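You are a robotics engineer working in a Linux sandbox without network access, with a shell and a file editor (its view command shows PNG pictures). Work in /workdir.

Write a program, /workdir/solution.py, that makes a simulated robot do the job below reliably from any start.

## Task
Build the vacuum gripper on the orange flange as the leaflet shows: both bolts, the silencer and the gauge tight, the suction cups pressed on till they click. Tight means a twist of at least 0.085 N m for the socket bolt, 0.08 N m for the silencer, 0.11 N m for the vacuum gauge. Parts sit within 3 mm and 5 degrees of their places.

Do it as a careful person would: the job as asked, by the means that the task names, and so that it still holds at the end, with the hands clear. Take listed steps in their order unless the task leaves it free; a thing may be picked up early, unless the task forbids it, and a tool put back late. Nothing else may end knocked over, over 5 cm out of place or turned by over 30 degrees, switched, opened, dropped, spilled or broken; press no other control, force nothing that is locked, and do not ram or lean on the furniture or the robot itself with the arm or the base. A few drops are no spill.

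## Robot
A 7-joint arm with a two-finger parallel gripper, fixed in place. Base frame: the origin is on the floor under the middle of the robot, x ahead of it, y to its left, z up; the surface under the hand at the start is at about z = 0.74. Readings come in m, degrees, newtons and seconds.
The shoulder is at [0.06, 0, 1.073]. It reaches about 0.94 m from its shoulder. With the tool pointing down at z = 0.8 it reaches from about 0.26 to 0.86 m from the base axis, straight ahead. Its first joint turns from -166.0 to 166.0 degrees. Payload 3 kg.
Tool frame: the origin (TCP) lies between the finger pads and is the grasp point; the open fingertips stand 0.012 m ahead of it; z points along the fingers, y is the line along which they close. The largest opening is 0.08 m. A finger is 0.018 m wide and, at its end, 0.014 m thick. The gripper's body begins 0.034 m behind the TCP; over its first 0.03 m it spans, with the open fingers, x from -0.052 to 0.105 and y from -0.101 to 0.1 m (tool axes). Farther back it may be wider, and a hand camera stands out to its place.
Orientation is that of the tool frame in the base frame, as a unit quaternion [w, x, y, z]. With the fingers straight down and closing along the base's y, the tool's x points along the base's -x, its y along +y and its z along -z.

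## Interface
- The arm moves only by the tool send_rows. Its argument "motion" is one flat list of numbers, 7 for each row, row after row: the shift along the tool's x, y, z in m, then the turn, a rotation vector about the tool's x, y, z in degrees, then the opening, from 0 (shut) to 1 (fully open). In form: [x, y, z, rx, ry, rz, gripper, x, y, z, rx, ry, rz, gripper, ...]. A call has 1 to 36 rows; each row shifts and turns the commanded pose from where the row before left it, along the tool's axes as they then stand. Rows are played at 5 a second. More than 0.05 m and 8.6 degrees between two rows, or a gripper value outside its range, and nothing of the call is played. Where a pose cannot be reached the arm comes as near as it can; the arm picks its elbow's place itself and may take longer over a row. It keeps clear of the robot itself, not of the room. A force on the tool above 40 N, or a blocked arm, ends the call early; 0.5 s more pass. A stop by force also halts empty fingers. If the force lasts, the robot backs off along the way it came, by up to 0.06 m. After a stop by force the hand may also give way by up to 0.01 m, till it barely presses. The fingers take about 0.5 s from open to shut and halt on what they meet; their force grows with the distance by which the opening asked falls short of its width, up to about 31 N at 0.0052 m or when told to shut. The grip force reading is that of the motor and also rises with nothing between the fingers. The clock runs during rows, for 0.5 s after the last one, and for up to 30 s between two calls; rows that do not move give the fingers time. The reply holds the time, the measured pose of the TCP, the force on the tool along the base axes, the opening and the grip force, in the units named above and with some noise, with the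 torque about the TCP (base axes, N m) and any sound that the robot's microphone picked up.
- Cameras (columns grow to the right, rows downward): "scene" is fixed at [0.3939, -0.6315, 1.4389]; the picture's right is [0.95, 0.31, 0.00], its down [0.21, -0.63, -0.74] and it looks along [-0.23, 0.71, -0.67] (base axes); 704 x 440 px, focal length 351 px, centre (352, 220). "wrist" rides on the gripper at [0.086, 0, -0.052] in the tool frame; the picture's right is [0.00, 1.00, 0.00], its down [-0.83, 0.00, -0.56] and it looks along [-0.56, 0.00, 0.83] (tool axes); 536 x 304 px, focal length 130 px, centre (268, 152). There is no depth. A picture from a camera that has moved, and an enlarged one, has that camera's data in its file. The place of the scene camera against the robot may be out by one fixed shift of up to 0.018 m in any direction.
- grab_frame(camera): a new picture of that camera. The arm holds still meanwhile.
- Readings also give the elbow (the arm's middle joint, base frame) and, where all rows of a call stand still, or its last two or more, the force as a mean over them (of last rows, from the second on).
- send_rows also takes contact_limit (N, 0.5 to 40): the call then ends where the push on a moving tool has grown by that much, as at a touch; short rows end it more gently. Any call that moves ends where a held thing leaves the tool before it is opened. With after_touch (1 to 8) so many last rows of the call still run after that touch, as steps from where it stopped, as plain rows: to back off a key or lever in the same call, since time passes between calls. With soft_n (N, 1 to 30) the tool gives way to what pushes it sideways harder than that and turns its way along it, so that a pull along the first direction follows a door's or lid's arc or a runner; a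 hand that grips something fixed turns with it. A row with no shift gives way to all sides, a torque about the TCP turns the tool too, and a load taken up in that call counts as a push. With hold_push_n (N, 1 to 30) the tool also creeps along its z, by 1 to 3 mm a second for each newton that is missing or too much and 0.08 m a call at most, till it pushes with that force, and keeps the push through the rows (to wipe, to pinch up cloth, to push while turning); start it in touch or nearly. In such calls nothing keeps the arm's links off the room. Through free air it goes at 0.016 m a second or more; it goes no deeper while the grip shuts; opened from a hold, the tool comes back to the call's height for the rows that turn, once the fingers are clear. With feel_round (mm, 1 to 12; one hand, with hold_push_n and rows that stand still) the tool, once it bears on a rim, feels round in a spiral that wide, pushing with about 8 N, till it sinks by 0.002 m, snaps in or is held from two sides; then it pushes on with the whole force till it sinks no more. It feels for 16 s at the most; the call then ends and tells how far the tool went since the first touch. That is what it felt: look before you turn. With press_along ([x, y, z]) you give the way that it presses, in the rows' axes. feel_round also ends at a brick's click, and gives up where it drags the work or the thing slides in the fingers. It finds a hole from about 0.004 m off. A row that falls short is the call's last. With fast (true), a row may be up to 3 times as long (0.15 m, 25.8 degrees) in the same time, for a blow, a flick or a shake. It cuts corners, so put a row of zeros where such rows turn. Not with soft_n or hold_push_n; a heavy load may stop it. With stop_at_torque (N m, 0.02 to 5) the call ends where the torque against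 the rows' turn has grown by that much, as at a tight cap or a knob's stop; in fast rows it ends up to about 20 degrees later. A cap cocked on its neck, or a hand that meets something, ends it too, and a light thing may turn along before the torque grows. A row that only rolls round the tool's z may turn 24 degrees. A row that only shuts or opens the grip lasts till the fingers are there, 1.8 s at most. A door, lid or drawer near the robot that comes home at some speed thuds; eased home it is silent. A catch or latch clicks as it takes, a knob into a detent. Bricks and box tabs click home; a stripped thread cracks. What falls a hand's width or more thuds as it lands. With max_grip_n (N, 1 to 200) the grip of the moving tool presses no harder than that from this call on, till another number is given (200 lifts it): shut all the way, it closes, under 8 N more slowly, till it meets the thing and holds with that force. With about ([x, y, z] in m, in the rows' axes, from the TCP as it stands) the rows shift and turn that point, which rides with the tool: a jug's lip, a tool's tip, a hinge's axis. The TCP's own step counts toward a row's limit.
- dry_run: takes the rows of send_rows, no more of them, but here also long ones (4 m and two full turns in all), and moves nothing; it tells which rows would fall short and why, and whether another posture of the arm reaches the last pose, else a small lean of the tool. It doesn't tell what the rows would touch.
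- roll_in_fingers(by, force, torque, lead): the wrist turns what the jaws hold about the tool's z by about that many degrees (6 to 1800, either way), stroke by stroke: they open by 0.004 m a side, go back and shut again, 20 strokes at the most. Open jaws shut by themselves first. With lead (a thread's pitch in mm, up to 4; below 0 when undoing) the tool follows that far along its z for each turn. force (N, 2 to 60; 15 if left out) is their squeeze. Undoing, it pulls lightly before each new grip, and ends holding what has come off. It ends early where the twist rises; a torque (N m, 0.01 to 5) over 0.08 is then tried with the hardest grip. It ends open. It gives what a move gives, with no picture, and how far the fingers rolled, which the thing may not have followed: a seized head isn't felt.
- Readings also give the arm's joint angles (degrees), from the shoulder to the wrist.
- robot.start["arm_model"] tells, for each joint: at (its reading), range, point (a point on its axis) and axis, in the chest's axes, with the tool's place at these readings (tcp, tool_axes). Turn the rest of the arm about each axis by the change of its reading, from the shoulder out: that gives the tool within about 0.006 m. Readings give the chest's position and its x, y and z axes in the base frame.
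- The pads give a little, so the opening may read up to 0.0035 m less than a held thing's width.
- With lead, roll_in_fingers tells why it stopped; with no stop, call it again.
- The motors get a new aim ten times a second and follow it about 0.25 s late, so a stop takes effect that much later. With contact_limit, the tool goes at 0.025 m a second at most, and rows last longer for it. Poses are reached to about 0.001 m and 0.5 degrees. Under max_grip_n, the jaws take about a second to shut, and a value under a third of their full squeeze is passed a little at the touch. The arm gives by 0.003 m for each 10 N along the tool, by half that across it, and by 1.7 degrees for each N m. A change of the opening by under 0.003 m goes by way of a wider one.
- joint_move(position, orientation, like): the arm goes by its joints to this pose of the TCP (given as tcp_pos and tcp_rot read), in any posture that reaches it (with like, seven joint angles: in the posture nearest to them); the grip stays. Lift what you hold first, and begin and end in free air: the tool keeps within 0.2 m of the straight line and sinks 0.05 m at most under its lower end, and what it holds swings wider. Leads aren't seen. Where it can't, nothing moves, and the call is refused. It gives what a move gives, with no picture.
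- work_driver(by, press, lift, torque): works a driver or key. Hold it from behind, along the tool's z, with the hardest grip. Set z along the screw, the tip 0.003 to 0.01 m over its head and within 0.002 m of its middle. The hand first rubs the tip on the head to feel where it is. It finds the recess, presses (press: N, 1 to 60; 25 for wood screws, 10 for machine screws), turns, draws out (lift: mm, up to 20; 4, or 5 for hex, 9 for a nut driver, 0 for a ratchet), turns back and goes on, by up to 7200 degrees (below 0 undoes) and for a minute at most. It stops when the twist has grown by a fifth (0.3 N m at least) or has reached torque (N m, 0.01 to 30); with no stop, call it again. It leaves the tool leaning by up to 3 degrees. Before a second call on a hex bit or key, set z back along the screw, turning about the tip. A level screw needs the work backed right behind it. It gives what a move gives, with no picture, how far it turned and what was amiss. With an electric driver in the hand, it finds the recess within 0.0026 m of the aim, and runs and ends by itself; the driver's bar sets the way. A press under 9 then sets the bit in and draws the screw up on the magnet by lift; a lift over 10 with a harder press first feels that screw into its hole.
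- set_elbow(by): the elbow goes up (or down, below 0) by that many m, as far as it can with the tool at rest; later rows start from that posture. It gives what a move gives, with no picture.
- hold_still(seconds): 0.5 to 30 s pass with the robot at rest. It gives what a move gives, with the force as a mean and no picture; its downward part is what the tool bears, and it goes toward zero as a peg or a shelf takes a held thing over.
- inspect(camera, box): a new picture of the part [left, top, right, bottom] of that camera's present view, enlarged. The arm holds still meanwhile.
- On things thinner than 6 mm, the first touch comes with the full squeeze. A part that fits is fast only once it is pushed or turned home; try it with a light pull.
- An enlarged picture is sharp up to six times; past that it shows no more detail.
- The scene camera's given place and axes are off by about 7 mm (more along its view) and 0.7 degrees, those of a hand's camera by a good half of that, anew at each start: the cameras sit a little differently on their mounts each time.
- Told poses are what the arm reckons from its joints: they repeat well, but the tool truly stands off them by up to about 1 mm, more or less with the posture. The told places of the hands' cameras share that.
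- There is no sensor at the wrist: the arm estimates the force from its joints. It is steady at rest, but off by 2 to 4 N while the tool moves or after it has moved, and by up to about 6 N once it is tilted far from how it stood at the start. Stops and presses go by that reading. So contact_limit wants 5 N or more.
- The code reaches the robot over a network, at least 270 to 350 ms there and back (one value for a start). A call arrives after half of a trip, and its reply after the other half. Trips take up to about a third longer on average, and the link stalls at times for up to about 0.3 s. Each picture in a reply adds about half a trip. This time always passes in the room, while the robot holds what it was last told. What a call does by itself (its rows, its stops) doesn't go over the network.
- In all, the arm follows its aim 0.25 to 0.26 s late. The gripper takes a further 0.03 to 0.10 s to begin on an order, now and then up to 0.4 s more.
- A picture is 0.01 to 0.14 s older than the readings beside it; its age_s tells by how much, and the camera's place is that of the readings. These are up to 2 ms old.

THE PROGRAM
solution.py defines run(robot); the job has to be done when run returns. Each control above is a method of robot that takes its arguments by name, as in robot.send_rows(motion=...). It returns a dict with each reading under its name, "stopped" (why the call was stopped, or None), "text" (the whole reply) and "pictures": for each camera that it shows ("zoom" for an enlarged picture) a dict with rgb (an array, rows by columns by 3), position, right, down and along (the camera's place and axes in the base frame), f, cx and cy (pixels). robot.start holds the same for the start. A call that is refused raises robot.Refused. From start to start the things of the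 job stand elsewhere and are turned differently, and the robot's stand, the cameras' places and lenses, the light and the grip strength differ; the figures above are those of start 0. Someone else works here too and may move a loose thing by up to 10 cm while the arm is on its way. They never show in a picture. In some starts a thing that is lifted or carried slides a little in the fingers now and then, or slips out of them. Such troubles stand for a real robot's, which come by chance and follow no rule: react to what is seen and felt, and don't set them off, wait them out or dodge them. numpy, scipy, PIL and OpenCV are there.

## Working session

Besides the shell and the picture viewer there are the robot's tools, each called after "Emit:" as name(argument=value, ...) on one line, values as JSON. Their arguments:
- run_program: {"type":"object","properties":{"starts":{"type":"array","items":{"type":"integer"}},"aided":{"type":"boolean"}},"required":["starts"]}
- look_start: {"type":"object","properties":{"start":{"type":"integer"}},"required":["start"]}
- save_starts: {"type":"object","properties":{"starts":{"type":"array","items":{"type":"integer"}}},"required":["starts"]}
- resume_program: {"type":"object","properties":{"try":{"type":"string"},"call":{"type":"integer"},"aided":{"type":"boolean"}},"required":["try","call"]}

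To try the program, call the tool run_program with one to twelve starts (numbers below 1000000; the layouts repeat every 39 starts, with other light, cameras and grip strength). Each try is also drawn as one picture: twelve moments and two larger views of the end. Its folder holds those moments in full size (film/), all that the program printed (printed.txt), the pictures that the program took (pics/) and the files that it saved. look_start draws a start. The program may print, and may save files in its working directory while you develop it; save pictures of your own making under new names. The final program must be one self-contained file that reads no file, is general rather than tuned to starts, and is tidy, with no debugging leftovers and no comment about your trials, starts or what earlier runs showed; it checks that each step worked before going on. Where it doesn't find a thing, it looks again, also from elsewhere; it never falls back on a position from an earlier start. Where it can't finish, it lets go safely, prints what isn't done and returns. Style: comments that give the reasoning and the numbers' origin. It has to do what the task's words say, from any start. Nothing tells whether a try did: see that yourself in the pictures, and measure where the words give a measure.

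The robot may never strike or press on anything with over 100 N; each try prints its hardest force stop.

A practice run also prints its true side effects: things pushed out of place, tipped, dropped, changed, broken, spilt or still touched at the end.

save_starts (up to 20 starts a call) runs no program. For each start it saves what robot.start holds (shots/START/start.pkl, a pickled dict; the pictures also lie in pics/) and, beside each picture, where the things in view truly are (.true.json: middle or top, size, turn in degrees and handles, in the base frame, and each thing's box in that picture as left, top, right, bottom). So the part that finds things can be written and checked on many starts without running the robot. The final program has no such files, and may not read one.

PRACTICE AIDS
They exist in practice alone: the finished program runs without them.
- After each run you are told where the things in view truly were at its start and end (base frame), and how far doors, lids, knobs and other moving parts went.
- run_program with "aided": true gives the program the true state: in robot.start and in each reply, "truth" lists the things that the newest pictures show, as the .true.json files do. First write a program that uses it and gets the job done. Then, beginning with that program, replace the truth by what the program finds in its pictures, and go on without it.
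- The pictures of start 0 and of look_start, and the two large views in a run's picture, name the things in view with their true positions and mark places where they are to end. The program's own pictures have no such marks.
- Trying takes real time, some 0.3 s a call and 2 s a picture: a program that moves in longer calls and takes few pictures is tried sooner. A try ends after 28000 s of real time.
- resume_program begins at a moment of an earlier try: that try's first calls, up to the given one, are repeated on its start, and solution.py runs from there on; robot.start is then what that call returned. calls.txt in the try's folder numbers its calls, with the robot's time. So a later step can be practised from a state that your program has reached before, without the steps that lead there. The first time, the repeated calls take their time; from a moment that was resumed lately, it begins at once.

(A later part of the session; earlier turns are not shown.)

```bash
cd /workdir; wc -l src/*; cat src/80_hand.py
```

```text
   102 src/10_geometry.py
   161 src/20_arm.py
    79 src/30_camera.py
   167 src/40_shapes.py
   189 src/50_fit.py
   305 src/60_find.py
   199 src/70_cell.py
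   414 src/80_hand.py
   457 src/90_job.py
  2073 total
# ---------------------------------------------------------------- picking up and putting down

class Grasp:
    """Where the fingers take a kind.

    level: the height on its axis where they touch it, and width: how wide it is there.
    depth, aside: where that point lies on the pads, which reach 12 mm ahead of the TCP and 9 to each side.
    rough: only good for moving it to a better place; at: where the fingers take it, if off its axis.
    """

    def __init__(self, level, width, depth, aside=0.0, play=10.0, rough=False, at=(0, 0)):
        self.level, self.width, self.depth, self.aside, self.opening = level, width, depth, aside, width + play
        self.rough, self.at = rough, at

    def at_the_tips(self, depth, aside):
        return Grasp(self.level, self.width, depth, aside, self.opening - self.width, self.rough, self.at)

    def tool(self, pose, yaw, lean):
        return hand_pose(place(pose, (*self.at, self.level)), yaw, lean) @ shift(self.aside, 0, -self.depth)


GRASPS = {
    disc_kind: Grasp(9, 57, 6, play=13),
    plate_kind: Grasp(20, 20, 6),  # by the boss, with the tips above the dowels; the plate itself is too wide
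    bolt_kind: Grasp(29, 10, 8, aside=3.5),  # by the head, off the pads' middle so that they pass the boss
    key_kind: Grasp(HANDLE_LEVEL, 18, 0, play=28),
    cartridge_kind: Grasp(30, 12, 6),
    silencer_kind: Grasp(21, 26, 6),
    gauge_kind: Grasp(21, 29, 7),
    cup_kind: Grasp(25, 30, -2),
}
# Small parts that stand on their heads are taken by what is then uppermost.
FOOT_GRASPS = {bolt_kind: Grasp(5, 6, 6), cartridge_kind: Grasp(6, 12, 6), silencer_kind: Grasp(6, 26, 6),
               gauge_kind: Grasp(5, 9, 5), cup_kind: Grasp(5, 15, 5)}
# A fallen key is taken by the ends of its handle, which lets it be stood up. Failing that it is
# moved by its shaft or by one arm of its handle; these grasps come with the hand's yaw against the shaft.
KEY_BY_ENDS = Grasp(HANDLE_LEVEL, 56, 0, play=14)
KEY_ROUGHLY = [(Grasp(level, 5 + abs(swing) / 2, 6, rough=True), swing + back)
               for level in (62, 48, 30) for swing in (0, 25, -25, 50, -50) for back in (0, 180)]
KEY_ROUGHLY += [(Grasp(HANDLE_LEVEL, 18, 5, rough=True, at=(x, 0)), yaw) for x in (17, -17) for yaw in (90, -90)]
# Near the bench the hand can lean from -44 degrees, where its camera would touch, to 56, where its back would.
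LEANS, STEEP, LEAN_LIMIT = (0, 10, -10, 20, -20, 30, -30, 40, -40), (56, 50, 45), 44


def lean_limit(kind):
    """How far the hand may lean when it stands a thing up; the key is so tall that the bench is less in the way."""
    return 54 if kind is key_kind else LEAN_LIMIT


def can_stand(kind, grip):
    return tilt_of(grip) > 180 - lean_limit(kind)


def upright_lean(grip):
    """How the hand leans when the part that it holds so stands upright."""
    return np.degrees(np.arctan2(grip[0, 2], -grip[2, 2]))


def holding(grip, pose, yaw):
    """The tool's pose with a part so held at `pose`, turned about its axis to bring the hand to `yaw`."""
    if yaw is not None:
        pose = pose @ turn(z=yaw - yaw_of(pose @ invert(grip)))
    return pose @ invert(grip)


class Handler(Cell):
    """Takes things, watches them in the fingers and puts them down."""

    def near(self, thing):
        return [other.body for other in self.others(thing)
                if other.kind is not leaflet_kind and np.linalg.norm(other.middle - thing.middle) < 200]

    def strain(self, tool):
        """A small cost that keeps the wrist mid-range, and a leaning hand in the arm's plane."""
        sideways = np.sin(np.radians(yaw_of(tool) - azimuth(tool[:3, 3] - self.arm.shoulder)))
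        return abs(self.arm.wrist_turn(tool) + 45) / 200 + abs(sideways * tool[2, 0]) * 2

    # -- taking

    def ways_in(self, thing):
        """Groups of (grasp, yaw, lean), the most useful first.

        A thing that is not upright is taken as nearly along its own axis as the bench allows.
        """
        kind, pose, tilt = thing.kind, thing.pose, tilt_of(thing.pose)
        fallen_key = kind is key_kind and tilt > 20
        grasp = KEY_BY_ENDS if fallen_key else (FOOT_GRASPS if tilt > 160 else GRASPS)[kind]
        heading, all_round = azimuth(pose[:, 2]), azimuth(self.arm.shoulder - pose[:3, 3]) + np.arange(0, 360, 10)

        def group(grasps, yaws, lean):
            plans = [(grasp, yaw, lean) for grasp, yaw in zip(grasps, yaws)]
            tips = ((7, 3), (9, 5.5), (10, 6.5)) if lies(pose) else ((7, 3), (9, 5.5)) if lean else ()
            return plans + [(grasp.at_the_tips(depth, aside * np.sign(lean)), yaw, lean)
                            for grasp, yaw, _ in plans for depth, aside in tips]

        if not lies(pose) and not fallen_key:
            yaws = azimuth(pose[:, 0]) + np.array([0, 180]) if kind is key_kind else all_round
            for lean in STEEP + LEANS if tilt > 160 else LEANS + STEEP[::-1]:
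                yield group(itertools.repeat(grasp), yaws, lean)
            return
        for lean in (*STEEP, 40, -40, 30, -30, 20, -20):
            if tilt - abs(lean) < lean_limit(kind) and not (fallen_key and abs(pose[2, 0]) > 0.2):
                yield group([grasp], [heading + 180 * (lean > 0)], lean)
        if fallen_key:
            for lean in LEANS[:7]:
                yield group([grasp for grasp, _ in KEY_ROUGHLY], [heading + yaw for _, yaw in KEY_ROUGHLY], lean)
            return
        for lean in LEANS:
            yield group([grasp] * 2, [heading, heading + 180], lean)
        spread = [2 * np.abs((thing.skin - thing.middle) @ hand_pose((0, 0, 0), yaw)[:3, 1]).max() for yaw in all_round]
        for lean in LEANS:
            yield group([Grasp(kind.middle[2], width, 5, play=7, rough=True) for width in spread], all_round, lean)

    def ways_to_slide(self, thing):
        """Groups of grasps for sliding: the key by its handle, the board by an inner peg, the plate by its nearest stem."""
        if thing.kind is key_kind:
            ways = [(Grasp(HANDLE_LEVEL, width, 0, play=24, rough=True), azimuth(thing.pose[:, 0]) + yaw)
                    for width, yaw in ((18, 0), (18, 180), (56, 90), (56, -90))]
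        elif thing.kind is board_kind:
            ways = [(Grasp(12, 6, 8, rough=True, at=(x, 0)), yaw) for x in (23, -23) for yaw in range(0, 360, 10)]
        else:
            stem = min(STEM_PLACES, key=lambda stem: np.linalg.norm(place(thing.pose, (*stem, 0)) - self.arm.shoulder))
            ways = [(Grasp(31, 10, 4, rough=True, at=stem), yaw) for yaw in range(0, 360, 10)]
        return [[(grasp, yaw, lean) for grasp, yaw in ways] for lean in LEANS]

    def plan_grasp(self, thing, things=None, most_lean=90, suits=lambda grip: True, ways=None):
        """(grasp, yaw, lean) with room for the hand, a view of the thing and a grip that `suits`, or None."""
        things = [other for other in (self.others() if things is None else things)
                  if other is not thing and (other.kind is leaflet_kind or np.linalg.norm(other.middle - thing.middle) < 400)]
        points = np.concatenate([thing.skin] + [other.skin for other in things])
        screens = [other.body for other in things if other.kind is not leaflet_kind]
        for least in (2.5, 1.0):
            for plans in ways or self.ways_in(thing):
                rated = []
                for grasp, yaw, lean in plans:
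                    tool = grasp.tool(thing.pose, yaw, lean)
                    if abs(lean) <= most_lean and suits(invert(tool) @ thing.pose):
                        room = self.room(tool, grasp.opening, points)
                        # Nothing but the gripped place may meet the shutting fingers; the key gives way to them.
                        if room > least and (thing.kind is key_kind or self.room(tool, grasp.width + 2, thing.skin) > 0.5):
                            cost = self.strain(tool) + grasp.depth / 4 - min(room, 4.5) + grasp.width / 10
                            rated.append((cost, len(rated), tool, (grasp, yaw, lean)))
                for _, _, tool, plan in sorted(rated):
                    hover = backed(tool, 60)
                    eye = (hover @ self.camera.MOUNT)[:3, 3]
                    if (all(self.room(raised(hover, by), plan[0].opening, points) > 3 for by in (20, 45))
                            and self.reachable(tool, points) and self.reachable(raised(hover, 30), points)
                            and in_sight(thing.skin[::5], eye, screens).mean() > 0.6):
                        return plan
        return None

    def fit_resting(self, thing, pose, views):
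        """A resting thing may differ from its guess by a shift, and by turns about the bench's axes."""
        level = invert(pose) @ shift(*place(pose, thing.kind.middle))
        turns = thing.kind.spin or thing.kind is disc_kind or lies(pose)
        slant = 3 * (lies(pose) or thing.kind is key_kind)
        spread = 2, 2, 1, slant, slant, 3 * bool(turns)
        return Fit(thing.kind.shape, pose, views, spread, self.near(thing), about=level)

    def first_look(self, thing):
        """Find the thing in a close-up; it may turn out to rest otherwise than it seemed from afar."""
        kind, near = thing.kind, self.near(thing)
        view = self.look_at(thing.body)
        poses = [thing.pose, search(kind.shape, thing.pose, [view], 5, near)]
        if kind.spin:
            poses.append(hunt(kind.shape, thing.pose, [view], (1.5, 1.5, 0, *[3 * (kind is key_kind)] * 2, 8), others=near))
        if kind is disc_kind:
            # Its four holes differ only in size, so each of four ways round is tried.
            pose = best_of(DISC, spun(poses[1], 45, 1.5), [view])
            poses = [pose @ turn(z=angle) for angle in (0, 90, 180, 270)]
        foot = shift(*thing.middle[:2], thing.skin[:, 2].min()) @ turn(z=azimuth(thing.pose[:, 2]) - 90)
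        for rest in filter(lies, kind.rests) if lies(thing.pose) else ():
            guesses = [pose @ rest for spot in spun(foot, 16, 4) for pose in shifted(spot, 4, 0.8)]
            poses.append(best_of(kind.shape, guesses, [view], near))
        fit = max((self.fit_resting(thing, pose, [view]) for pose in poses), key=lambda fit: fit.support)
        if fit.support < 0.45:
            raise Trouble(f"the {kind.name} is not where it was seen")
        thing.pose = fit.pose
        if kind.marks is not None:
            # The marked end shows some three times as much pattern as the other.
            other = fit.pose @ shift(z=kind.shape.length) @ turn(x=180)
            odds = 1.6 if tilt_of(fit.pose) < 20 else 1.0
            if pattern(kind.marks, other, view, near) > odds * pattern(kind.marks, fit.pose, view, near):
                thing.pose = other
        return view

    def close_on(self, thing, plan):
        """Grip a thing as planned; nothing is gripped if a close look calls for another plan."""
        arm, kind, guess = self.arm, thing.kind, thing.pose
        grasp, yaw, lean = plan
        standing_key = kind is key_kind and tilt_of(guess) < 20
        axis = 0 if standing_key else 2

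        def gripped():
            """The thing's pose once the fingers have shut, and the tool's."""
            swing = azimuth(thing.pose[:, axis]) - azimuth(guess[:, axis]) if standing_key or lies(guess) else 0
            if not standing_key:
                return thing.pose, grasp.tool(thing.pose, yaw + swing, lean)
            # A key that leans in its hole is set upright across the pads; along them the hand leans with it.
            foot = shift(*thing.pose[:3, 3]) @ turn(z=yaw + swing)
            slant = np.degrees(np.arcsin(foot[:3, 0] @ thing.pose[:3, 2]))
            pose = foot @ turn(y=slant) @ turn(z=azimuth(guess[:, 0]) - yaw)
            return pose, grasp.tool(pose, yaw + swing, lean - slant)

        def look_again():
            views.append(self.look_at(thing.body))
            fit = self.fit_resting(thing, thing.pose, views)
            if fit.last_support < 0.25:
                raise Trouble(f"the {kind.name} is no longer where it was seen")
            thing.pose = fit.pose

        arm.opening = grasp.opening
        self.travel(backed(gripped()[1], 60))
        if not self.all_in_place():
            raise Trouble("something on the bench has been moved")
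        views = [self.first_look(thing)]
        if thing.pose[:3, 2] @ guess[:3, 2] < np.cos(np.radians(8)):
            return
        # A second look on the way down gives the height as well.
        arm.go(backed(gripped()[1], 22), speed=80)
        look_again()
        _, tool = gripped()
        arm.home_in(tool, -tool[:3, 2], within=0.6)
        look_again()
        grip = invert(views[-1].tool) @ gripped()[0]
        grip[1, 3] -= place(grip, (*grasp.at, grasp.level))[1]  # the fingers centre it
        arm.jaws(0, 200)
        self.held, self.grip, self.first_grip, self.grasp, self.lean = thing, grip, grip, grasp, lean
        thing.perched = False

    def pick(self, thing, plan):
        self.close_on(thing, plan)
        if self.held:
            self.withdraw(35)
            self.check_grip()

    def in_the_way(self, movers, step):
        swept = cKDTree(np.concatenate([thing.skin + part * step for thing in movers for part in span(0, 1, 0.1)]))
        return [other for other in self.others(*movers)
                if swept.query(other.skin, distance_upper_bound=5)[0].min() < 5]

    def plan_slide(self, thing, foot, step):
        """A grasp by which a thing can be slid by `step`, together with the `foot` that it stands on; or None."""
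        farther = max(thing, Thing(thing.kind, shift(*step) @ thing.pose), key=self.distance)
        plan = self.plan_grasp(farther, self.others(thing, foot), ways=self.ways_to_slide(thing))
        points = self.obstacles(thing, foot)
        if plan and all(self.room(shift(*part * step) @ plan[0].tool(thing.pose, *plan[1:]), plan[0].opening, points) > 2
                        for part in span(0, 1, 0.25)):
            return plan
        return None

    def slide(self, thing, plan, step):
        self.close_on(thing, plan)
        if self.held:
            try:
                self.arm.go(shift(*step) @ self.arm.aim, speed=20)
            finally:
                self.let_go()
            self.withdraw(50)
            self.survey()

    def withdraw(self, by):
        """Leave straight up if there is room, else the way the fingers point."""
        arm, points = self.arm, self.obstacles()
        ways = [[raised(arm.aim, part) for part in span(4, by, 10)],
                [backed(raised(arm.aim, 4), part) for part in span(0, by, 10)]]
        rooms = [min(self.room(tool, arm.width, points) for tool in way) for way in ways]
        way = ways[0] if self.held and rooms[0] > min(2.0, rooms[1] - 0.5) else ways[1]
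        arm.go(way[0], way[-1], speed=50)

    def check_grip(self):
        """Find the held thing in the fingers again; it may have slid or be gone."""
        arm, kind = self.arm, self.held.kind
        if arm.width < 3 or (abs(arm.width - self.grasp.width) > 5 and not self.grasp.rough):
            raise Trouble(f"the {kind.name} is not in the fingers as it should be")
        if self.grasp.rough:
            return
        view = self.look_at((kind.shape, arm.pose @ self.grip))
        view.screens += [other.body for other in self.others() if other.kind in (plate_kind, key_kind) or other.mounted
                         if np.linalg.norm(other.middle - arm.pose[:3, 3]) < 170]
        spin = 3 * bool(kind.spin or kind is disc_kind)
        about = invert(self.first_grip)
        # One picture tells little along its line of sight, so the fit keeps to where the thing was taken.
        fit = Fit(kind.shape, view.tool @ self.first_grip, [view], (0.3, 1, 0.7, 1, 2, spin), about=about)
        if fit.support < 0.82:
            # Between flat pads a thing can shift in their plane, swing about the closing line and roll.
            slid = hunt(kind.shape, view.tool @ self.grip, [view], (2, 0.3, 3, 0.5, 6, 2 * spin), invert(self.grip))
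            other = Fit(kind.shape, slid, [view], (1, 0.5, 1, 1, 2, spin), about=invert(slid) @ view.tool)
            if other.support > fit.support + 0.1:
                fit, self.first_grip = other, invert(view.tool) @ other.pose
        if fit.support < 0.35:
            raise Trouble(f"the {kind.name} does not show in the fingers as it should")
        self.grip = invert(view.tool) @ fit.pose

    # -- putting down

    def plan_placing(self, thing, grip, pose, yaws):
        """[yaw] at which the hand has the most room to bring a thing down to `pose` and open, or []."""
        points, opening = self.obstacles(thing), GRASPS[thing.kind].opening - 2
        points = points[np.linalg.norm(points - pose[:3, 3], axis=1) < 350]
        rated = []
        for yaw in yaws:
            tool = holding(grip, pose, yaw)
            room = min(self.room(raised(tool, by), opening, points) for by in (0, 12, 30))
            if room > 1.0:
                rated.append((self.strain(tool) - min(room, 6), len(rated), tool, yaw))
        for _, _, tool, yaw in sorted(rated):
            if self.can_set_down(tool, points, 100):
                return [yaw]
        return []

    def bring(self, base, seat, entry, yaw):
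        """Bring the held part to 3 mm over the place where it meets `base`, `entry` above its `seat` there.

        Part and base are measured by the same camera in the same posture, so the errors of both cancel.
        Returns the tool's pose with the part at its seat.
        """
        arm = self.arm

        def tool(height):
            return raised(holding(self.grip, base.pose @ seat, yaw), height)

        self.travel(tool(entry + 55))
        views = []
        for height in (55, 14):
            if views:
                arm.go(tool(entry + height), speed=60)
            self.check_grip()
            views.append(self.look_at(base.body))
            views[-1].screens.append((self.held.kind.shape, views[-1].tool @ self.grip))
            pose = base.pose if base.mounted else search(base.kind.shape, base.pose, views, 5)
            fit = Fit(base.kind.shape, pose, views, (1, 1, 0.5 * len(views), 0, 0, 0.3 if base.mounted else 2), self.near(base))
            if fit.support > 0.35:
                base.pose = fit.pose
            elif not base.mounted:
                raise Trouble(f"the {base.kind.name} does not show where it should")
        for _ in range(4):
            aimed = self.grip
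            arm.home_in(tool(entry + 3), UP, aimed[:3, 3])
            self.check_grip()
            far, angle = gap(aimed, self.grip)
            if far < 0.8 and angle < 1.5:
                break
            arm.go(tool(entry + 10), speed=30)
        self.grip = aimed
        return tool(0)

    def let_go(self, opening=None):
        arm, thing = self.arm, self.held
        thing.pose = arm.pose @ self.grip
        # The arm gives 0.3 mm a newton; unless that is eased off, the hand lurches on as it opens.
        pressing = min(arm.pose[2, 3] - arm.aim[2, 3], 0.3 * (arm.force[2] - 4))
        if pressing > 0.5:
            arm.play([raised(arm.aim, pressing)])
        arm.jaws(opening or self.grasp.opening - 2)
        self.held = None
        return thing

    def free_spots(self, radius):
        """Places on the bare bench for a thing of this radius, the roomiest in easy reach first."""
        inside = ndimage.binary_erosion(self.search.area, iterations=10 + int(radius / 3))
        spots = self.search.ground[::6, ::6][inside[::6, ::6]]
        # The plate's place over the flange counts as taken from the start.
        taken = np.r_[self.obstacles(), place(self.flange.pose, plate_kind.skin)][:, :2]
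        room = cKDTree(taken).query(spots[:, :2])[0] - radius
        out = np.linalg.norm((spots - self.arm.shoulder)[:, :2], axis=1)
        merit = np.minimum(room, 110) - np.abs(out - 540) / 4 - np.linalg.norm(spots - self.arm.pose[:3, 3], axis=1) / 20
        usable = (room > 8) & (out > 350) & (out < 770)
        return spots[usable][np.argsort(-merit[usable])]

    def can_right(self, kind, pose):
        """Whether a part let go at this slant can be taken so as to stand it up, even if it rolls a little."""
        def stands(grip):
            return can_stand(kind, grip) and self.room(shift(z=BENCH) @ invert(grip), 30, np.zeros((0, 3))) > 1

        rest = min(filter(lies, kind.rests), key=lambda rest: abs(tilt_of(rest) - tilt_of(pose)))
        spot = shift(*place(pose, kind.middle)[:2], BENCH) @ turn(z=azimuth(pose[:, 2]) - 90)
        rolled = spot @ shift(y=8), spot @ shift(x=10) @ turn(z=12), spot @ shift(x=-10) @ turn(z=-12)
        return all(self.plan_grasp(Thing(kind, spot @ rest), suits=stands) for spot in rolled)

    def plan_parking(self, opening):
        """The tool's pose for setting the held thing down, as near to upright as the hand can lean."""
        kind, points = self.held.kind, self.obstacles()
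        skin, upright = place(self.grip, kind.skin), upright_lean(self.grip)
        spots = self.free_spots(max(np.linalg.norm(kind.skin[:, :2], axis=1).max(), kind.middle[2]))[:400:4]
        # A part let go at up to 105 degrees is well past tipping over, and comes to lie on its side.
        tilts = [0, *map(tilt_of, filter(lies, kind.rests)), *(92, 100, 105) * (kind in FOOT_GRASPS)]
        leans = [upright - np.sign(upright) * tilt for tilt in tilts if not self.grasp.rough] + [self.lean]
        for choosy, lean in itertools.product((True, False), leans):
            for spot in spots if -LEAN_LIMIT < lean < STEEP[0] + 1 else ():
                for swing in (0, 180, 30, -30, 150, -150, 60, -60, 90, -90, 120, -120):
                    tool = hand_pose((0, 0, 0), azimuth(self.arm.shoulder - spot) + swing, lean)
                    foot, lying = place(tool, skin), lies(tool @ self.grip)
                    tool = shift(*(spot - [*foot[:, :2].mean(0), foot[:, 2].min() - 1.5 * lying])) @ tool
                    if (all(self.room(raised(tool, by), opening, points) > 1 for by in (0, 25))
                            and self.can_set_down(tool, points, 70)
                            and not (choosy and lying and not self.can_right(kind, tool @ self.grip))):
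                        return tool
        raise Trouble(f"there is no place to put the {kind.name} down")

    def put_down(self):
        """Set the held thing on a free place."""
        arm, rough = self.arm, self.grasp.rough
        opening = max(self.grasp.opening, GRASPS[self.held.kind].opening)
        tool = self.plan_parking(opening)
        self.travel(raised(tool, 35))
        arm.go(raised(tool, 8), speed=50)
        arm.lower(raised(tool, -1), 10, speed=8)
        thing = self.let_go(opening)
        self.withdraw(50)
        if rough or tilt_of(thing.pose) > 5:
            self.survey()
```

```bash
cd /workdir; cat src/90_job.py
```

```text
# ---------------------------------------------------------------- the job

# Heights of the parts' undersides over the plate's: where they first meet it, and where they end.
BOLT_ENTRY, BOLT_RESTING, BOLT_SEAT = 7.0, -15.0, -19.0
CARTRIDGE_ENTRY, CARTRIDGE_SEAT = 26.5, 7.0
SILENCER_ENTRY, SILENCER_RESTING, SILENCER_SEAT = 43.0, 23.2, 20.0
GAUGE_ENTRY, GAUGE_RESTING, GAUGE_SEAT = 37.6, 35.2, 32.1
CUP_ENTRY, CUP_SEAT = 46.5, 40.3
SMALL_PARTS = (bolt_kind, cartridge_kind, silencer_kind, gauge_kind, cup_kind)
ALL_ROUND = np.arange(0, 360, 5)
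UPRIGHT_REACH = 797  # from the shoulder, with the fingers straight down and the elbow not quite straight


class Job(Handler):

    def __init__(self, robot):
        super().__init__(robot)
        self.plate = self.key_facing = None
        self.homes = {}  # where the things stood that have been slid aside

    # -- getting hold of a part

    def move_away(self, thing):
        """Carry a thing to a free place. False if the hand cannot get at it."""
        plan = self.plan_grasp(thing)
        if plan:
            self.pick(thing, plan)
        if self.held:
            self.put_down()
        return bool(plan)

    def make_room(self, thing, most_lean=90):
        """Take one step toward getting at a thing. False if nothing would help."""
        neighbours = [other for other in self.others(thing) if other.kind in SMALL_PARTS + (disc_kind,) and not other.mounted]
        neighbours = sorted(neighbours, key=lambda other: np.linalg.norm(other.middle - thing.middle))[:4]
        if self.plan_grasp(thing, self.others(*neighbours), most_lean):
            for count in (1, 2, 3, 4):
                for away in itertools.combinations(neighbours, count):
                    if self.plan_grasp(thing, self.others(*away), most_lean) and any(map(self.move_away, away)):
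                        return True
        if thing.kind is plate_kind and self.distance(thing) > UPRIGHT_REACH:
            return self.draw_nearer(thing, thing, thing, most_lean, neighbours)
        # The key stands 100 mm tall, so it shuts off what lies behind it from a leaning hand.
        return any(self.draw_nearer(key, self.block(), thing, most_lean, neighbours)
                   for key in self.loose(key_kind) if np.linalg.norm(key.middle - thing.middle) < 180 and self.in_its_hole(key))

    def draw_nearer(self, thing, foot, wanted, most_lean, movable):
        """Slide a thing on its foot just far enough to get at the `wanted` one, or move a part out of its way."""
        inward = azimuth(self.arm.shoulder - thing.middle)
        steps = [place(turn(z=inward + swing), (by, 0, 0)) for by in (25, 40, 55, 70, 85) for swing in (0, 25, -25, 50, -50)]

        def helps(step):
            moved = {mover: Thing(mover.kind, shift(*step) @ mover.pose) for mover in (thing, foot)}
            then = [moved.get(other, other) for other in self.others(*movable)]
            return self.plan_grasp(moved.get(wanted, wanted), then, most_lean)

        # It may come a little less far than the hand, so 8 mm are kept in reserve.
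        return any(self.may_slide(thing, foot, step) and helps(step) and helps(step * (1 - 8 / np.linalg.norm(step)))
                   and self.work_along(thing, foot, step)
                   for step in sorted(steps, key=lambda step: len(self.in_the_way((thing, foot), step))))

    def may_slide(self, thing, foot, step):
        return all(other.kind in SMALL_PARTS + (board_kind,) and not other.mounted for other in self.in_the_way((thing, foot), step))

    def work_along(self, thing, foot, step):
        """Slide a thing by `step`, or first get one thing out of its way. False if neither can be done."""
        blockers, ahead = self.in_the_way((thing, foot), step), 40 * step / np.linalg.norm(step)
        if blockers:
            return any(self.move_away(other) if other.kind in SMALL_PARTS
                       else self.may_slide(other, other, ahead) and self.work_along(other, other, ahead) for other in blockers)
        plan = self.plan_slide(thing, foot, step)
        if plan:
            self.homes.setdefault(thing.kind, thing.middle)
            self.slide(thing, plan, step)
        return bool(plan)

    def fetch(self, kind, pose, yaws):
        """Take a loose part so that it can be put at `pose`, regrasping as needed. Returns the hand's yaw there."""
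        def placing(thing, grip):
            # A cup held at more of a slant would swing in the fingers when it is pressed.
            if abs(upright_lean(grip)) > (32 if kind is cup_kind else LEAN_LIMIT) or abs(grip[1, 2]) > 0.1:
                return []
            # The plate hides the flange unless the camera looks past one of its long sides.
            if kind is plate_kind and abs(grip[1, 0]) < 0.75:
                return []
            return self.plan_placing(thing, grip, pose, yaws)

        def suits(grip):
            # A round part is held alike from all sides, which saves most of the reckoning.
            alike = tuple(np.round(grip[:3, 2:] if len(yaws) > 1 else grip, 2).flat)
            if alike not in tried:
                tried[alike] = placing(thing, grip)
            return tried[alike]

        for _ in range(12):
            if self.held:
                if self.held.kind is kind and not self.grasp.rough:
                    for yaw in placing(self.held, self.grip):
                        return yaw
                self.put_down()
            loose = sorted(self.loose(kind), key=lambda thing: (
                not thing.perched, round(tilt_of(thing.pose) / 45), np.linalg.norm(thing.middle - pose[:3, 3])))
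            if not loose:
                raise Trouble(f"no loose {kind.name} is to be seen")
            lean, tried = 30 if kind is plate_kind else 90, {}
            for thing in loose:
                plan = self.plan_grasp(thing, most_lean=lean, suits=suits) or self.plan_grasp(thing, most_lean=lean)
                if plan:
                    self.pick(thing, plan)
                    break
            else:
                if not any(self.make_room(thing, lean) for thing in loose):
                    raise Trouble(f"the hand cannot get at the {kind.name}")
        raise Trouble(f"no way was found to hold the {kind.name} upright")

    def clear_under_plate(self):
        """Move the parts that the hand could not well reach when their turn has come."""
        plate = Thing(plate_kind, raised(self.flange.pose, DISC.length))
        fittings = [Thing(kind, plate.pose @ shift(*seat)) for kind, seat in (
            (silencer_kind, (0, 0, SILENCER_SEAT)), (gauge_kind, (*PORT_PLACE, GAUGE_SEAT)),
            *((cup_kind, (*stem, CUP_SEAT)) for stem in STEM_PLACES))]

        def hemmed_in(thing):
            fixed = [other for other in self.others() if other.kind not in SMALL_PARTS + (plate_kind,)] + [plate]
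            fixed += fittings * (thing.kind is cup_kind) + fittings[:1] * (thing.kind is gauge_kind)
            return not self.plan_grasp(thing, fixed, most_lean=20)

        for _ in range(10):
            near = [thing for thing in self.others() if thing.kind in SMALL_PARTS
                    and np.linalg.norm((thing.middle - plate.middle)[:2]) < 300]
            if self.held or not any(self.move_away(thing) or self.make_room(thing) for thing in filter(hemmed_in, near)):
                return

    # -- putting it in

    def insert(self, base, seat, entry, yaw, force):
        """Put the held part on its seat in `base`; the depth reached, or a cup's click, tells that it is in."""
        arm, kind = self.arm, self.held.kind

        def short():
            return arm.pose[2, 3] - tool[2, 3]

        def home():
            return any("snap" in sound for sound in arm.sounds) if kind is cup_kind else short() < 1.5

        for attempt in range(3):
            tool = self.bring(base, seat, entry, yaw)
            arm.sounds.clear()
            # The arm gives by 0.3 mm a newton, so it has to aim that far past the seat.
            arm.lower(raised(tool, -0.25 * force), force)
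            if not home() and short() < 2.5 and kind is cup_kind:
                arm.lower(raised(tool, -10), 35)
                if short() < 0.7:
                    return
            if not home() and attempt:
                # It has missed the hole twice: feel for that in a small spiral.
                arm.leave_to("send_rows", motion=[0.0] * 7 * 5, hold_push_n=min(force, 24), feel_round=3,
                             press_along=[float(value) for value in -arm.aim[2, :3]])
            if home():
                return
            arm.go(raised(arm.aim, 20), speed=30)
        raise Trouble(f"the {kind.name} does not go in")

    def height_over(self, base, thing, highest):
        """How high a part stands on `base`, seen from the hand's present place; None if it does not show."""
        pose = Fit(base.kind.shape, base.pose, [self.look_at(base.body)], (1, 1, 1, 0, 0, 0.3), self.near(base)).pose
        guess = pose @ invert(base.pose) @ thing.pose
        view, near = self.look_at(thing.body, (thing.kind.shape, raised(guess, highest))), self.near(thing)
        guesses = [best_of(thing.kind.shape, [raised(guess, by) for by in span(low, high, 0.4)], [view], near)
                   for low, high in ((-5, 5), (-5, highest))]
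        fit = max((Fit(thing.kind.shape, guess, [view], (0.3, 0.3, 2, 0.5, 0.5, 0), near) for guess in guesses),
                  key=lambda fit: fit.support)
        return (invert(pose) @ fit.pose)[2, 3] if fit.support > 0.4 else None

    def confirm(self, base, thing, entry):
        """See that a part is at its seat, from a second side if need be."""
        arm, wanted = self.arm, (invert(base.pose) @ thing.pose)[2, 3]
        for swing in (0, 70, -140):
            if swing or np.linalg.norm((arm.pose[:3, 3] - thing.middle)[:2]) > 50:
                self.travel(hand_pose((*thing.middle[:2], FLANGE_TOP + 130), yaw_of(arm.pose) + swing))
            height = self.height_over(base, thing, entry + 2)
            if height is not None and abs(height - wanted) < 2.0:
                return
        thing.mounted = False
        if height is None:
            self.things.remove(thing)
        else:
            thing.pose, thing.perched = raised(thing.pose, height - wanted), True
        raise Trouble(f"the {thing.kind.name} is not at its seat")

    def built_in(self, kind, pose):
        return next((thing for thing in self.things if thing.kind is kind and thing.mounted
                     and np.linalg.norm((thing.pose - pose)[:2, 3]) < 8), None)

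    def mount(self, kind, base, seat, entry, yaws=ALL_ROUND, force=12):
        """Fetch a part, put it at `seat` on `base`, which it meets at the height `entry`, and check it."""
        thing, entry = self.built_in(kind, base.pose @ seat), entry - seat[2, 3]
        if not thing:
            yaw = self.fetch(kind, base.pose @ seat, yaws)
            try:
                self.insert(base, seat, entry, yaw, force)
            except Trouble:
                # If it has left the fingers right over its seat, it may well be there.
                if self.arm.width > 3 or np.linalg.norm((self.arm.pose - base.pose @ seat)[:2, 3]) > 25:
                    raise
            thing = self.let_go()
            thing.pose, thing.mounted = base.pose @ seat, True
            self.withdraw(55)
            if kind is cup_kind and "pop" in " ".join(self.arm.sounds).split("snap")[-1]:
                thing.mounted, thing.perched = False, True
                raise Trouble("the suction cup has popped off again")
        self.confirm(base, thing, entry)
        return thing

    # -- the leaflet's steps

    def fit_disc(self):
        self.mount(disc_kind, self.flange, np.eye(4), 24, [None])

    def fit_plate(self):
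        if self.loose(plate_kind):
            self.clear_under_plate()
        self.plate = self.mount(plate_kind, self.flange, shift(z=DISC.length), 24, [None], 14)

    def set_bolt(self, x, y):
        # The fingers pass the boss only with the camera side facing away from it.
        outward = azimuth(self.plate.pose[:3, :2] @ (x, y))
        self.mount(bolt_kind, self.plate, shift(x, y, BOLT_RESTING), BOLT_ENTRY, outward + span(-30, 30, 5), force=8)

    def take_key(self):
        """Hold the key along the tool's axis. If it has slid or was lying, it is stood in its hole and taken anew."""
        for _ in range(10):
            if self.held:
                self.check_grip()
                if not self.holds(key_kind) or self.grasp.rough:
                    self.put_down()
                elif np.hypot(*self.grip[:2, 3]) > 4 or self.grip[2, 3] > HANDLE_LEVEL + 5 or tilt_of(self.grip) < 177:
                    self.return_key()
                else:
                    return
            if not self.loose(key_kind):
                raise Trouble("the hex key is not to be seen")
            key = self.loose(key_kind)[0]
            # The robot turns a key about the tool's axis, so the hand must not lean when it takes a standing one.
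            lean = 90 if tilt_of(key.pose) > 20 else 0
            plan = (self.plan_grasp(key, most_lean=lean, suits=lambda grip: can_stand(key_kind, grip))
                    or self.plan_grasp(key, most_lean=lean))
            if self.key_facing is None:
                self.key_facing = azimuth(key.pose[:, 0])
            if plan:
                self.pick(key, plan)
            elif not self.make_room(key, lean):
                break
        raise Trouble("the hand cannot get hold of the hex key")

    def in_its_hole(self, key):
        pose = invert(self.block().pose @ KEY_SEAT) @ key.pose
        return np.linalg.norm(pose[:3, 3]) < 10 and tilt_of(pose) < 20

    def turn_back(self, key):
        """The turn that brings the key's handle, which is alike at both ends, back to how it was found."""
        return wrap(2 * (self.key_facing - azimuth(key.pose[:, 0]))) / 2

    def block(self):
        for block in self.loose(block_kind):
            return block
        raise Trouble("the drilled block is not to be seen")

    def tighten_bolt(self, x, y):
        """Drive the bolt until the twist has risen twice running, with its head down on the plate."""
        arm, plate = self.arm, self.plate
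        head, tight = shift(x, y, BOLT_RESTING + BOLT.length), 0
        for _ in range(14):
            self.take_key()
            if np.linalg.norm((arm.pose @ self.grip - plate.pose @ head)[:3, 3]) > 20:
                yaws = self.plan_placing(self.held, self.grip, raised(plate.pose @ head, 5), ALL_ROUND)
                if not yaws:
                    raise Trouble("there is no room for the key over the bolt")
                self.bring(plate, head, 3, yaws[0])
            else:
                above = holding(self.grip, raised(plate.pose @ head, 4), yaw_of(arm.pose))
                arm.go(raised(above, 7), speed=30)
                arm.home_in(above, UP, self.grip[:3, 3], within=0.7)
            # 0.25 N m is three times what is asked, and well over the wrist's own friction of 0.1.
            reply = arm.leave_to("work_driver", by=3600, press=10, lift=5, torque=0.25)
            tip = (invert(plate.pose) @ arm.pose @ self.grip)[2, 3]
            # At the end the tip stands some 4 mm deep in a head that bears on the plate.
            seated = "twist" in (reply["stopped"] or "") and tip < BOLT_SEAT + BOLT.length - 2.5
            tight = tight + 1 if seated else 0
            arm.go(raised(arm.aim, 8), speed=20)
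            if tight > 1 and reply["turned"] < 30:
                return arm.go(raised(arm.aim, 25), speed=50)
        raise Trouble("the bolt does not come tight")

    def return_key(self):
        """Stand the held key in its hole: turned as it was found, if the hand can get there so."""
        block, yaws = self.block(), [None]
        facing = azimuth(self.held.pose[:, 0]) + self.turn_back(self.held)
        seat = KEY_SEAT @ turn(z=facing - azimuth((block.pose @ KEY_SEAT)[:, 0]))
        if tilt_of(self.grip) < 165 or not self.arm.posture(holding(self.grip, block.pose @ seat, None)):
            yaws = self.plan_placing(self.held, self.grip, block.pose @ seat, ALL_ROUND)
        if not yaws:
            raise Trouble("there is no room to stand the hex key in its hole")
        self.insert(block, seat, 17, yaws[0], force=7)
        self.let_go()
        self.withdraw(50)

    def put_key_back(self):
        for _ in range(3):
            if self.holds(key_kind) and not self.grasp.rough:
                self.return_key()
            if not self.held and any(self.in_its_hole(key) and abs(self.turn_back(key)) < 15 for key in self.loose(key_kind)):
                return
            self.take_key()
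        raise Trouble("the hex key does not stand as it was found")

    def fit_cartridge(self):
        self.mount(cartridge_kind, self.plate, shift(z=CARTRIDGE_SEAT), CARTRIDGE_ENTRY, force=14)

    def twist_home(self, opening):
        """Turn a seated part on with the hardest grip, and open without turning back. Returns the twist that it bore.

        Rolling may end a few degrees back from the seat, so the last turn is made by hand.
        """
        arm = self.arm

        def step():
            arm.play([arm.aim @ turn(z=2), arm.aim @ turn(z=4)])
            return arm.reply["moment"][2]

        # The reading includes the wrist's own friction, which shows while the fingers are open.
        idle = np.mean([step() for _ in range(3)][1:])
        arm.jaws(0, 200)
        twists = [0.0]
        while len(twists) < 9 and min(twists[-2:]) < 0.2:
            twists.append(step() - idle)
        arm.jaws(opening)
        return np.mean(twists[-2:])

    def screw_on(self, kind, x, y, entry, resting, seat, lead, torque):
        arm, plate, grasp = self.arm, self.plate, GRASPS[kind]
        thing = self.built_in(kind, plate.pose @ shift(x, y)) or self.mount(kind, plate, shift(x, y, resting), entry, force=8)
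        # It is taken anew, square and centred, since the wrist turns it about the tool's axis.
        points = self.obstacles()
        tools = [grasp.tool(plate.pose @ shift(x, y, (resting + seat) / 2 + 1), yaw, 0) for yaw in ALL_ROUND]
        tool = min((tool for tool in tools if -150 < arm.wrist_turn(tool) < 60),
                   key=lambda tool: self.strain(tool) - min(self.room(tool, grasp.opening, points), 4))
        arm.opening = grasp.opening
        self.travel(raised(tool, 25))
        arm.home_in(tool, UP)
        tool = raised(tool, (seat - resting) / 2)
        for _ in range(5):
            # The wrist's own friction adds 0.1 N m to what the robot feels.
            reply = arm.leave_to("roll_in_fingers", by=1440, force=15, torque=torque + 0.1, lead=lead)
            arm.jaws(grasp.opening)
            arm.go(raised(arm.aim, 12), raised(tool, 12), speed=40)
            arm.home_in(tool, UP)
            borne = self.twist_home(grasp.opening) if reply["stopped"] else 0
            if borne > torque + 0.05:
                break
        self.withdraw(55)
        thing.pose = plate.pose @ shift(x, y, seat)
        height = self.height_over(plate, thing, 6)
        if borne <= torque + 0.05 or height is None or height > seat + 1.2:
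            raise Trouble(f"the {kind.name} does not come tight")

    def press_cup(self, x, y):
        self.mount(cup_kind, self.plate, shift(x, y, CUP_SEAT), CUP_ENTRY, force=28)

    def slide_back(self, kind):
        """If the key with its block, or the peg board, was slid aside, slide it back to where it was found."""
        for _ in range(3 if kind in self.homes else 0):
            if not self.loose(kind):
                raise Trouble(f"the {kind.name} is not to be seen")
            thing = self.loose(kind)[0]
            foot, step = self.block() if kind is key_kind else thing, (self.homes[kind] - thing.middle) * [1, 1, 0]
            if np.linalg.norm(step) < 10:
                return
            # The way back is the way it came, so only what is met past the first 10 mm counts.
            plan = not self.in_the_way((thing, foot), step, 10) and self.plan_slide(thing, foot, step)
            if not plan:
                raise Trouble(f"the {foot.kind.name} cannot be slid back to its place")
            self.slide(thing, plan, step)

    # -- the whole

    def steps(self):
        yield "finding the flange", self.find_flange, ()
        yield "looking over the bench", self.survey, ()
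        yield "the adapter disc", self.fit_disc, ()
        yield "the gripper plate", self.fit_plate, ()
        for number, spot in enumerate(BOLT_PLACES, 1):
            yield f"putting in bolt {number}", self.set_bolt, spot
        for number, spot in enumerate(BOLT_PLACES, 1):
            yield f"tightening bolt {number}", self.tighten_bolt, spot
        yield "putting the key back", self.put_key_back, ()
        yield "the ejector cartridge", self.fit_cartridge, ()
        yield "the silencer", self.screw_on, (silencer_kind, 0, 0, SILENCER_ENTRY, SILENCER_RESTING, SILENCER_SEAT, 1.4, 0.08)
        yield "the vacuum gauge", self.screw_on, (gauge_kind, *PORT_PLACE, GAUGE_ENTRY, GAUGE_RESTING, GAUGE_SEAT, 1.0, 0.11)
        for number, spot in enumerate(STEM_PLACES, 1):
            yield f"suction cup {number}", self.press_cup, spot
        yield "putting the block back", self.slide_back, (key_kind,)
        yield "putting the peg board back", self.slide_back, (board_kind,)

    def recover(self, thorough=False):
        """After trouble: get clear, empty the fingers and look over the bench again."""
        arm = self.arm
        arm.leave_to("hold_still", seconds=1.0)
        with contextlib.suppress(Trouble):
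            self.withdraw(40)
        self.untwist()
        if self.held:
            try:
                self.check_grip()
            except Trouble:
                if arm.width > 3:
                    self.put_down()
                else:
                    self.things.remove(self.held)
                    self.held = None
        if not self.held:
            arm.jaws(60)
        if self.flange:
            self.survey(thorough)

    def attempt(self, name, step, given):
        for count in range(6):
            try:
                if count:
                    self.recover(thorough=count > 1)
                step(*given)
                return True
            except (Trouble, self.arm.robot.Refused) as trouble:
                print(f"{name}: {trouble}")
        return False

    def give_up(self):
        """Leave nothing in the fingers."""
        for way in (self.recover, self.return_key if self.holds(key_kind) else self.put_down):
            try:
                if self.held:
                    way()
            except (Trouble, self.arm.robot.Refused) as trouble:
                print(f"letting go: {trouble}")

    def work(self):
        steps = list(self.steps())
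        while steps and self.attempt(*steps[0]):
            steps.pop(0)
        if self.held:
            self.give_up()
        self.arm.play(self.arm.line(raised(self.arm.aim, 60), 100))
        print("Not done: " + ", ".join(name for name, _, _ in steps) if steps else "The gripper is built.")


def run(robot):
    Job(robot).work()
```

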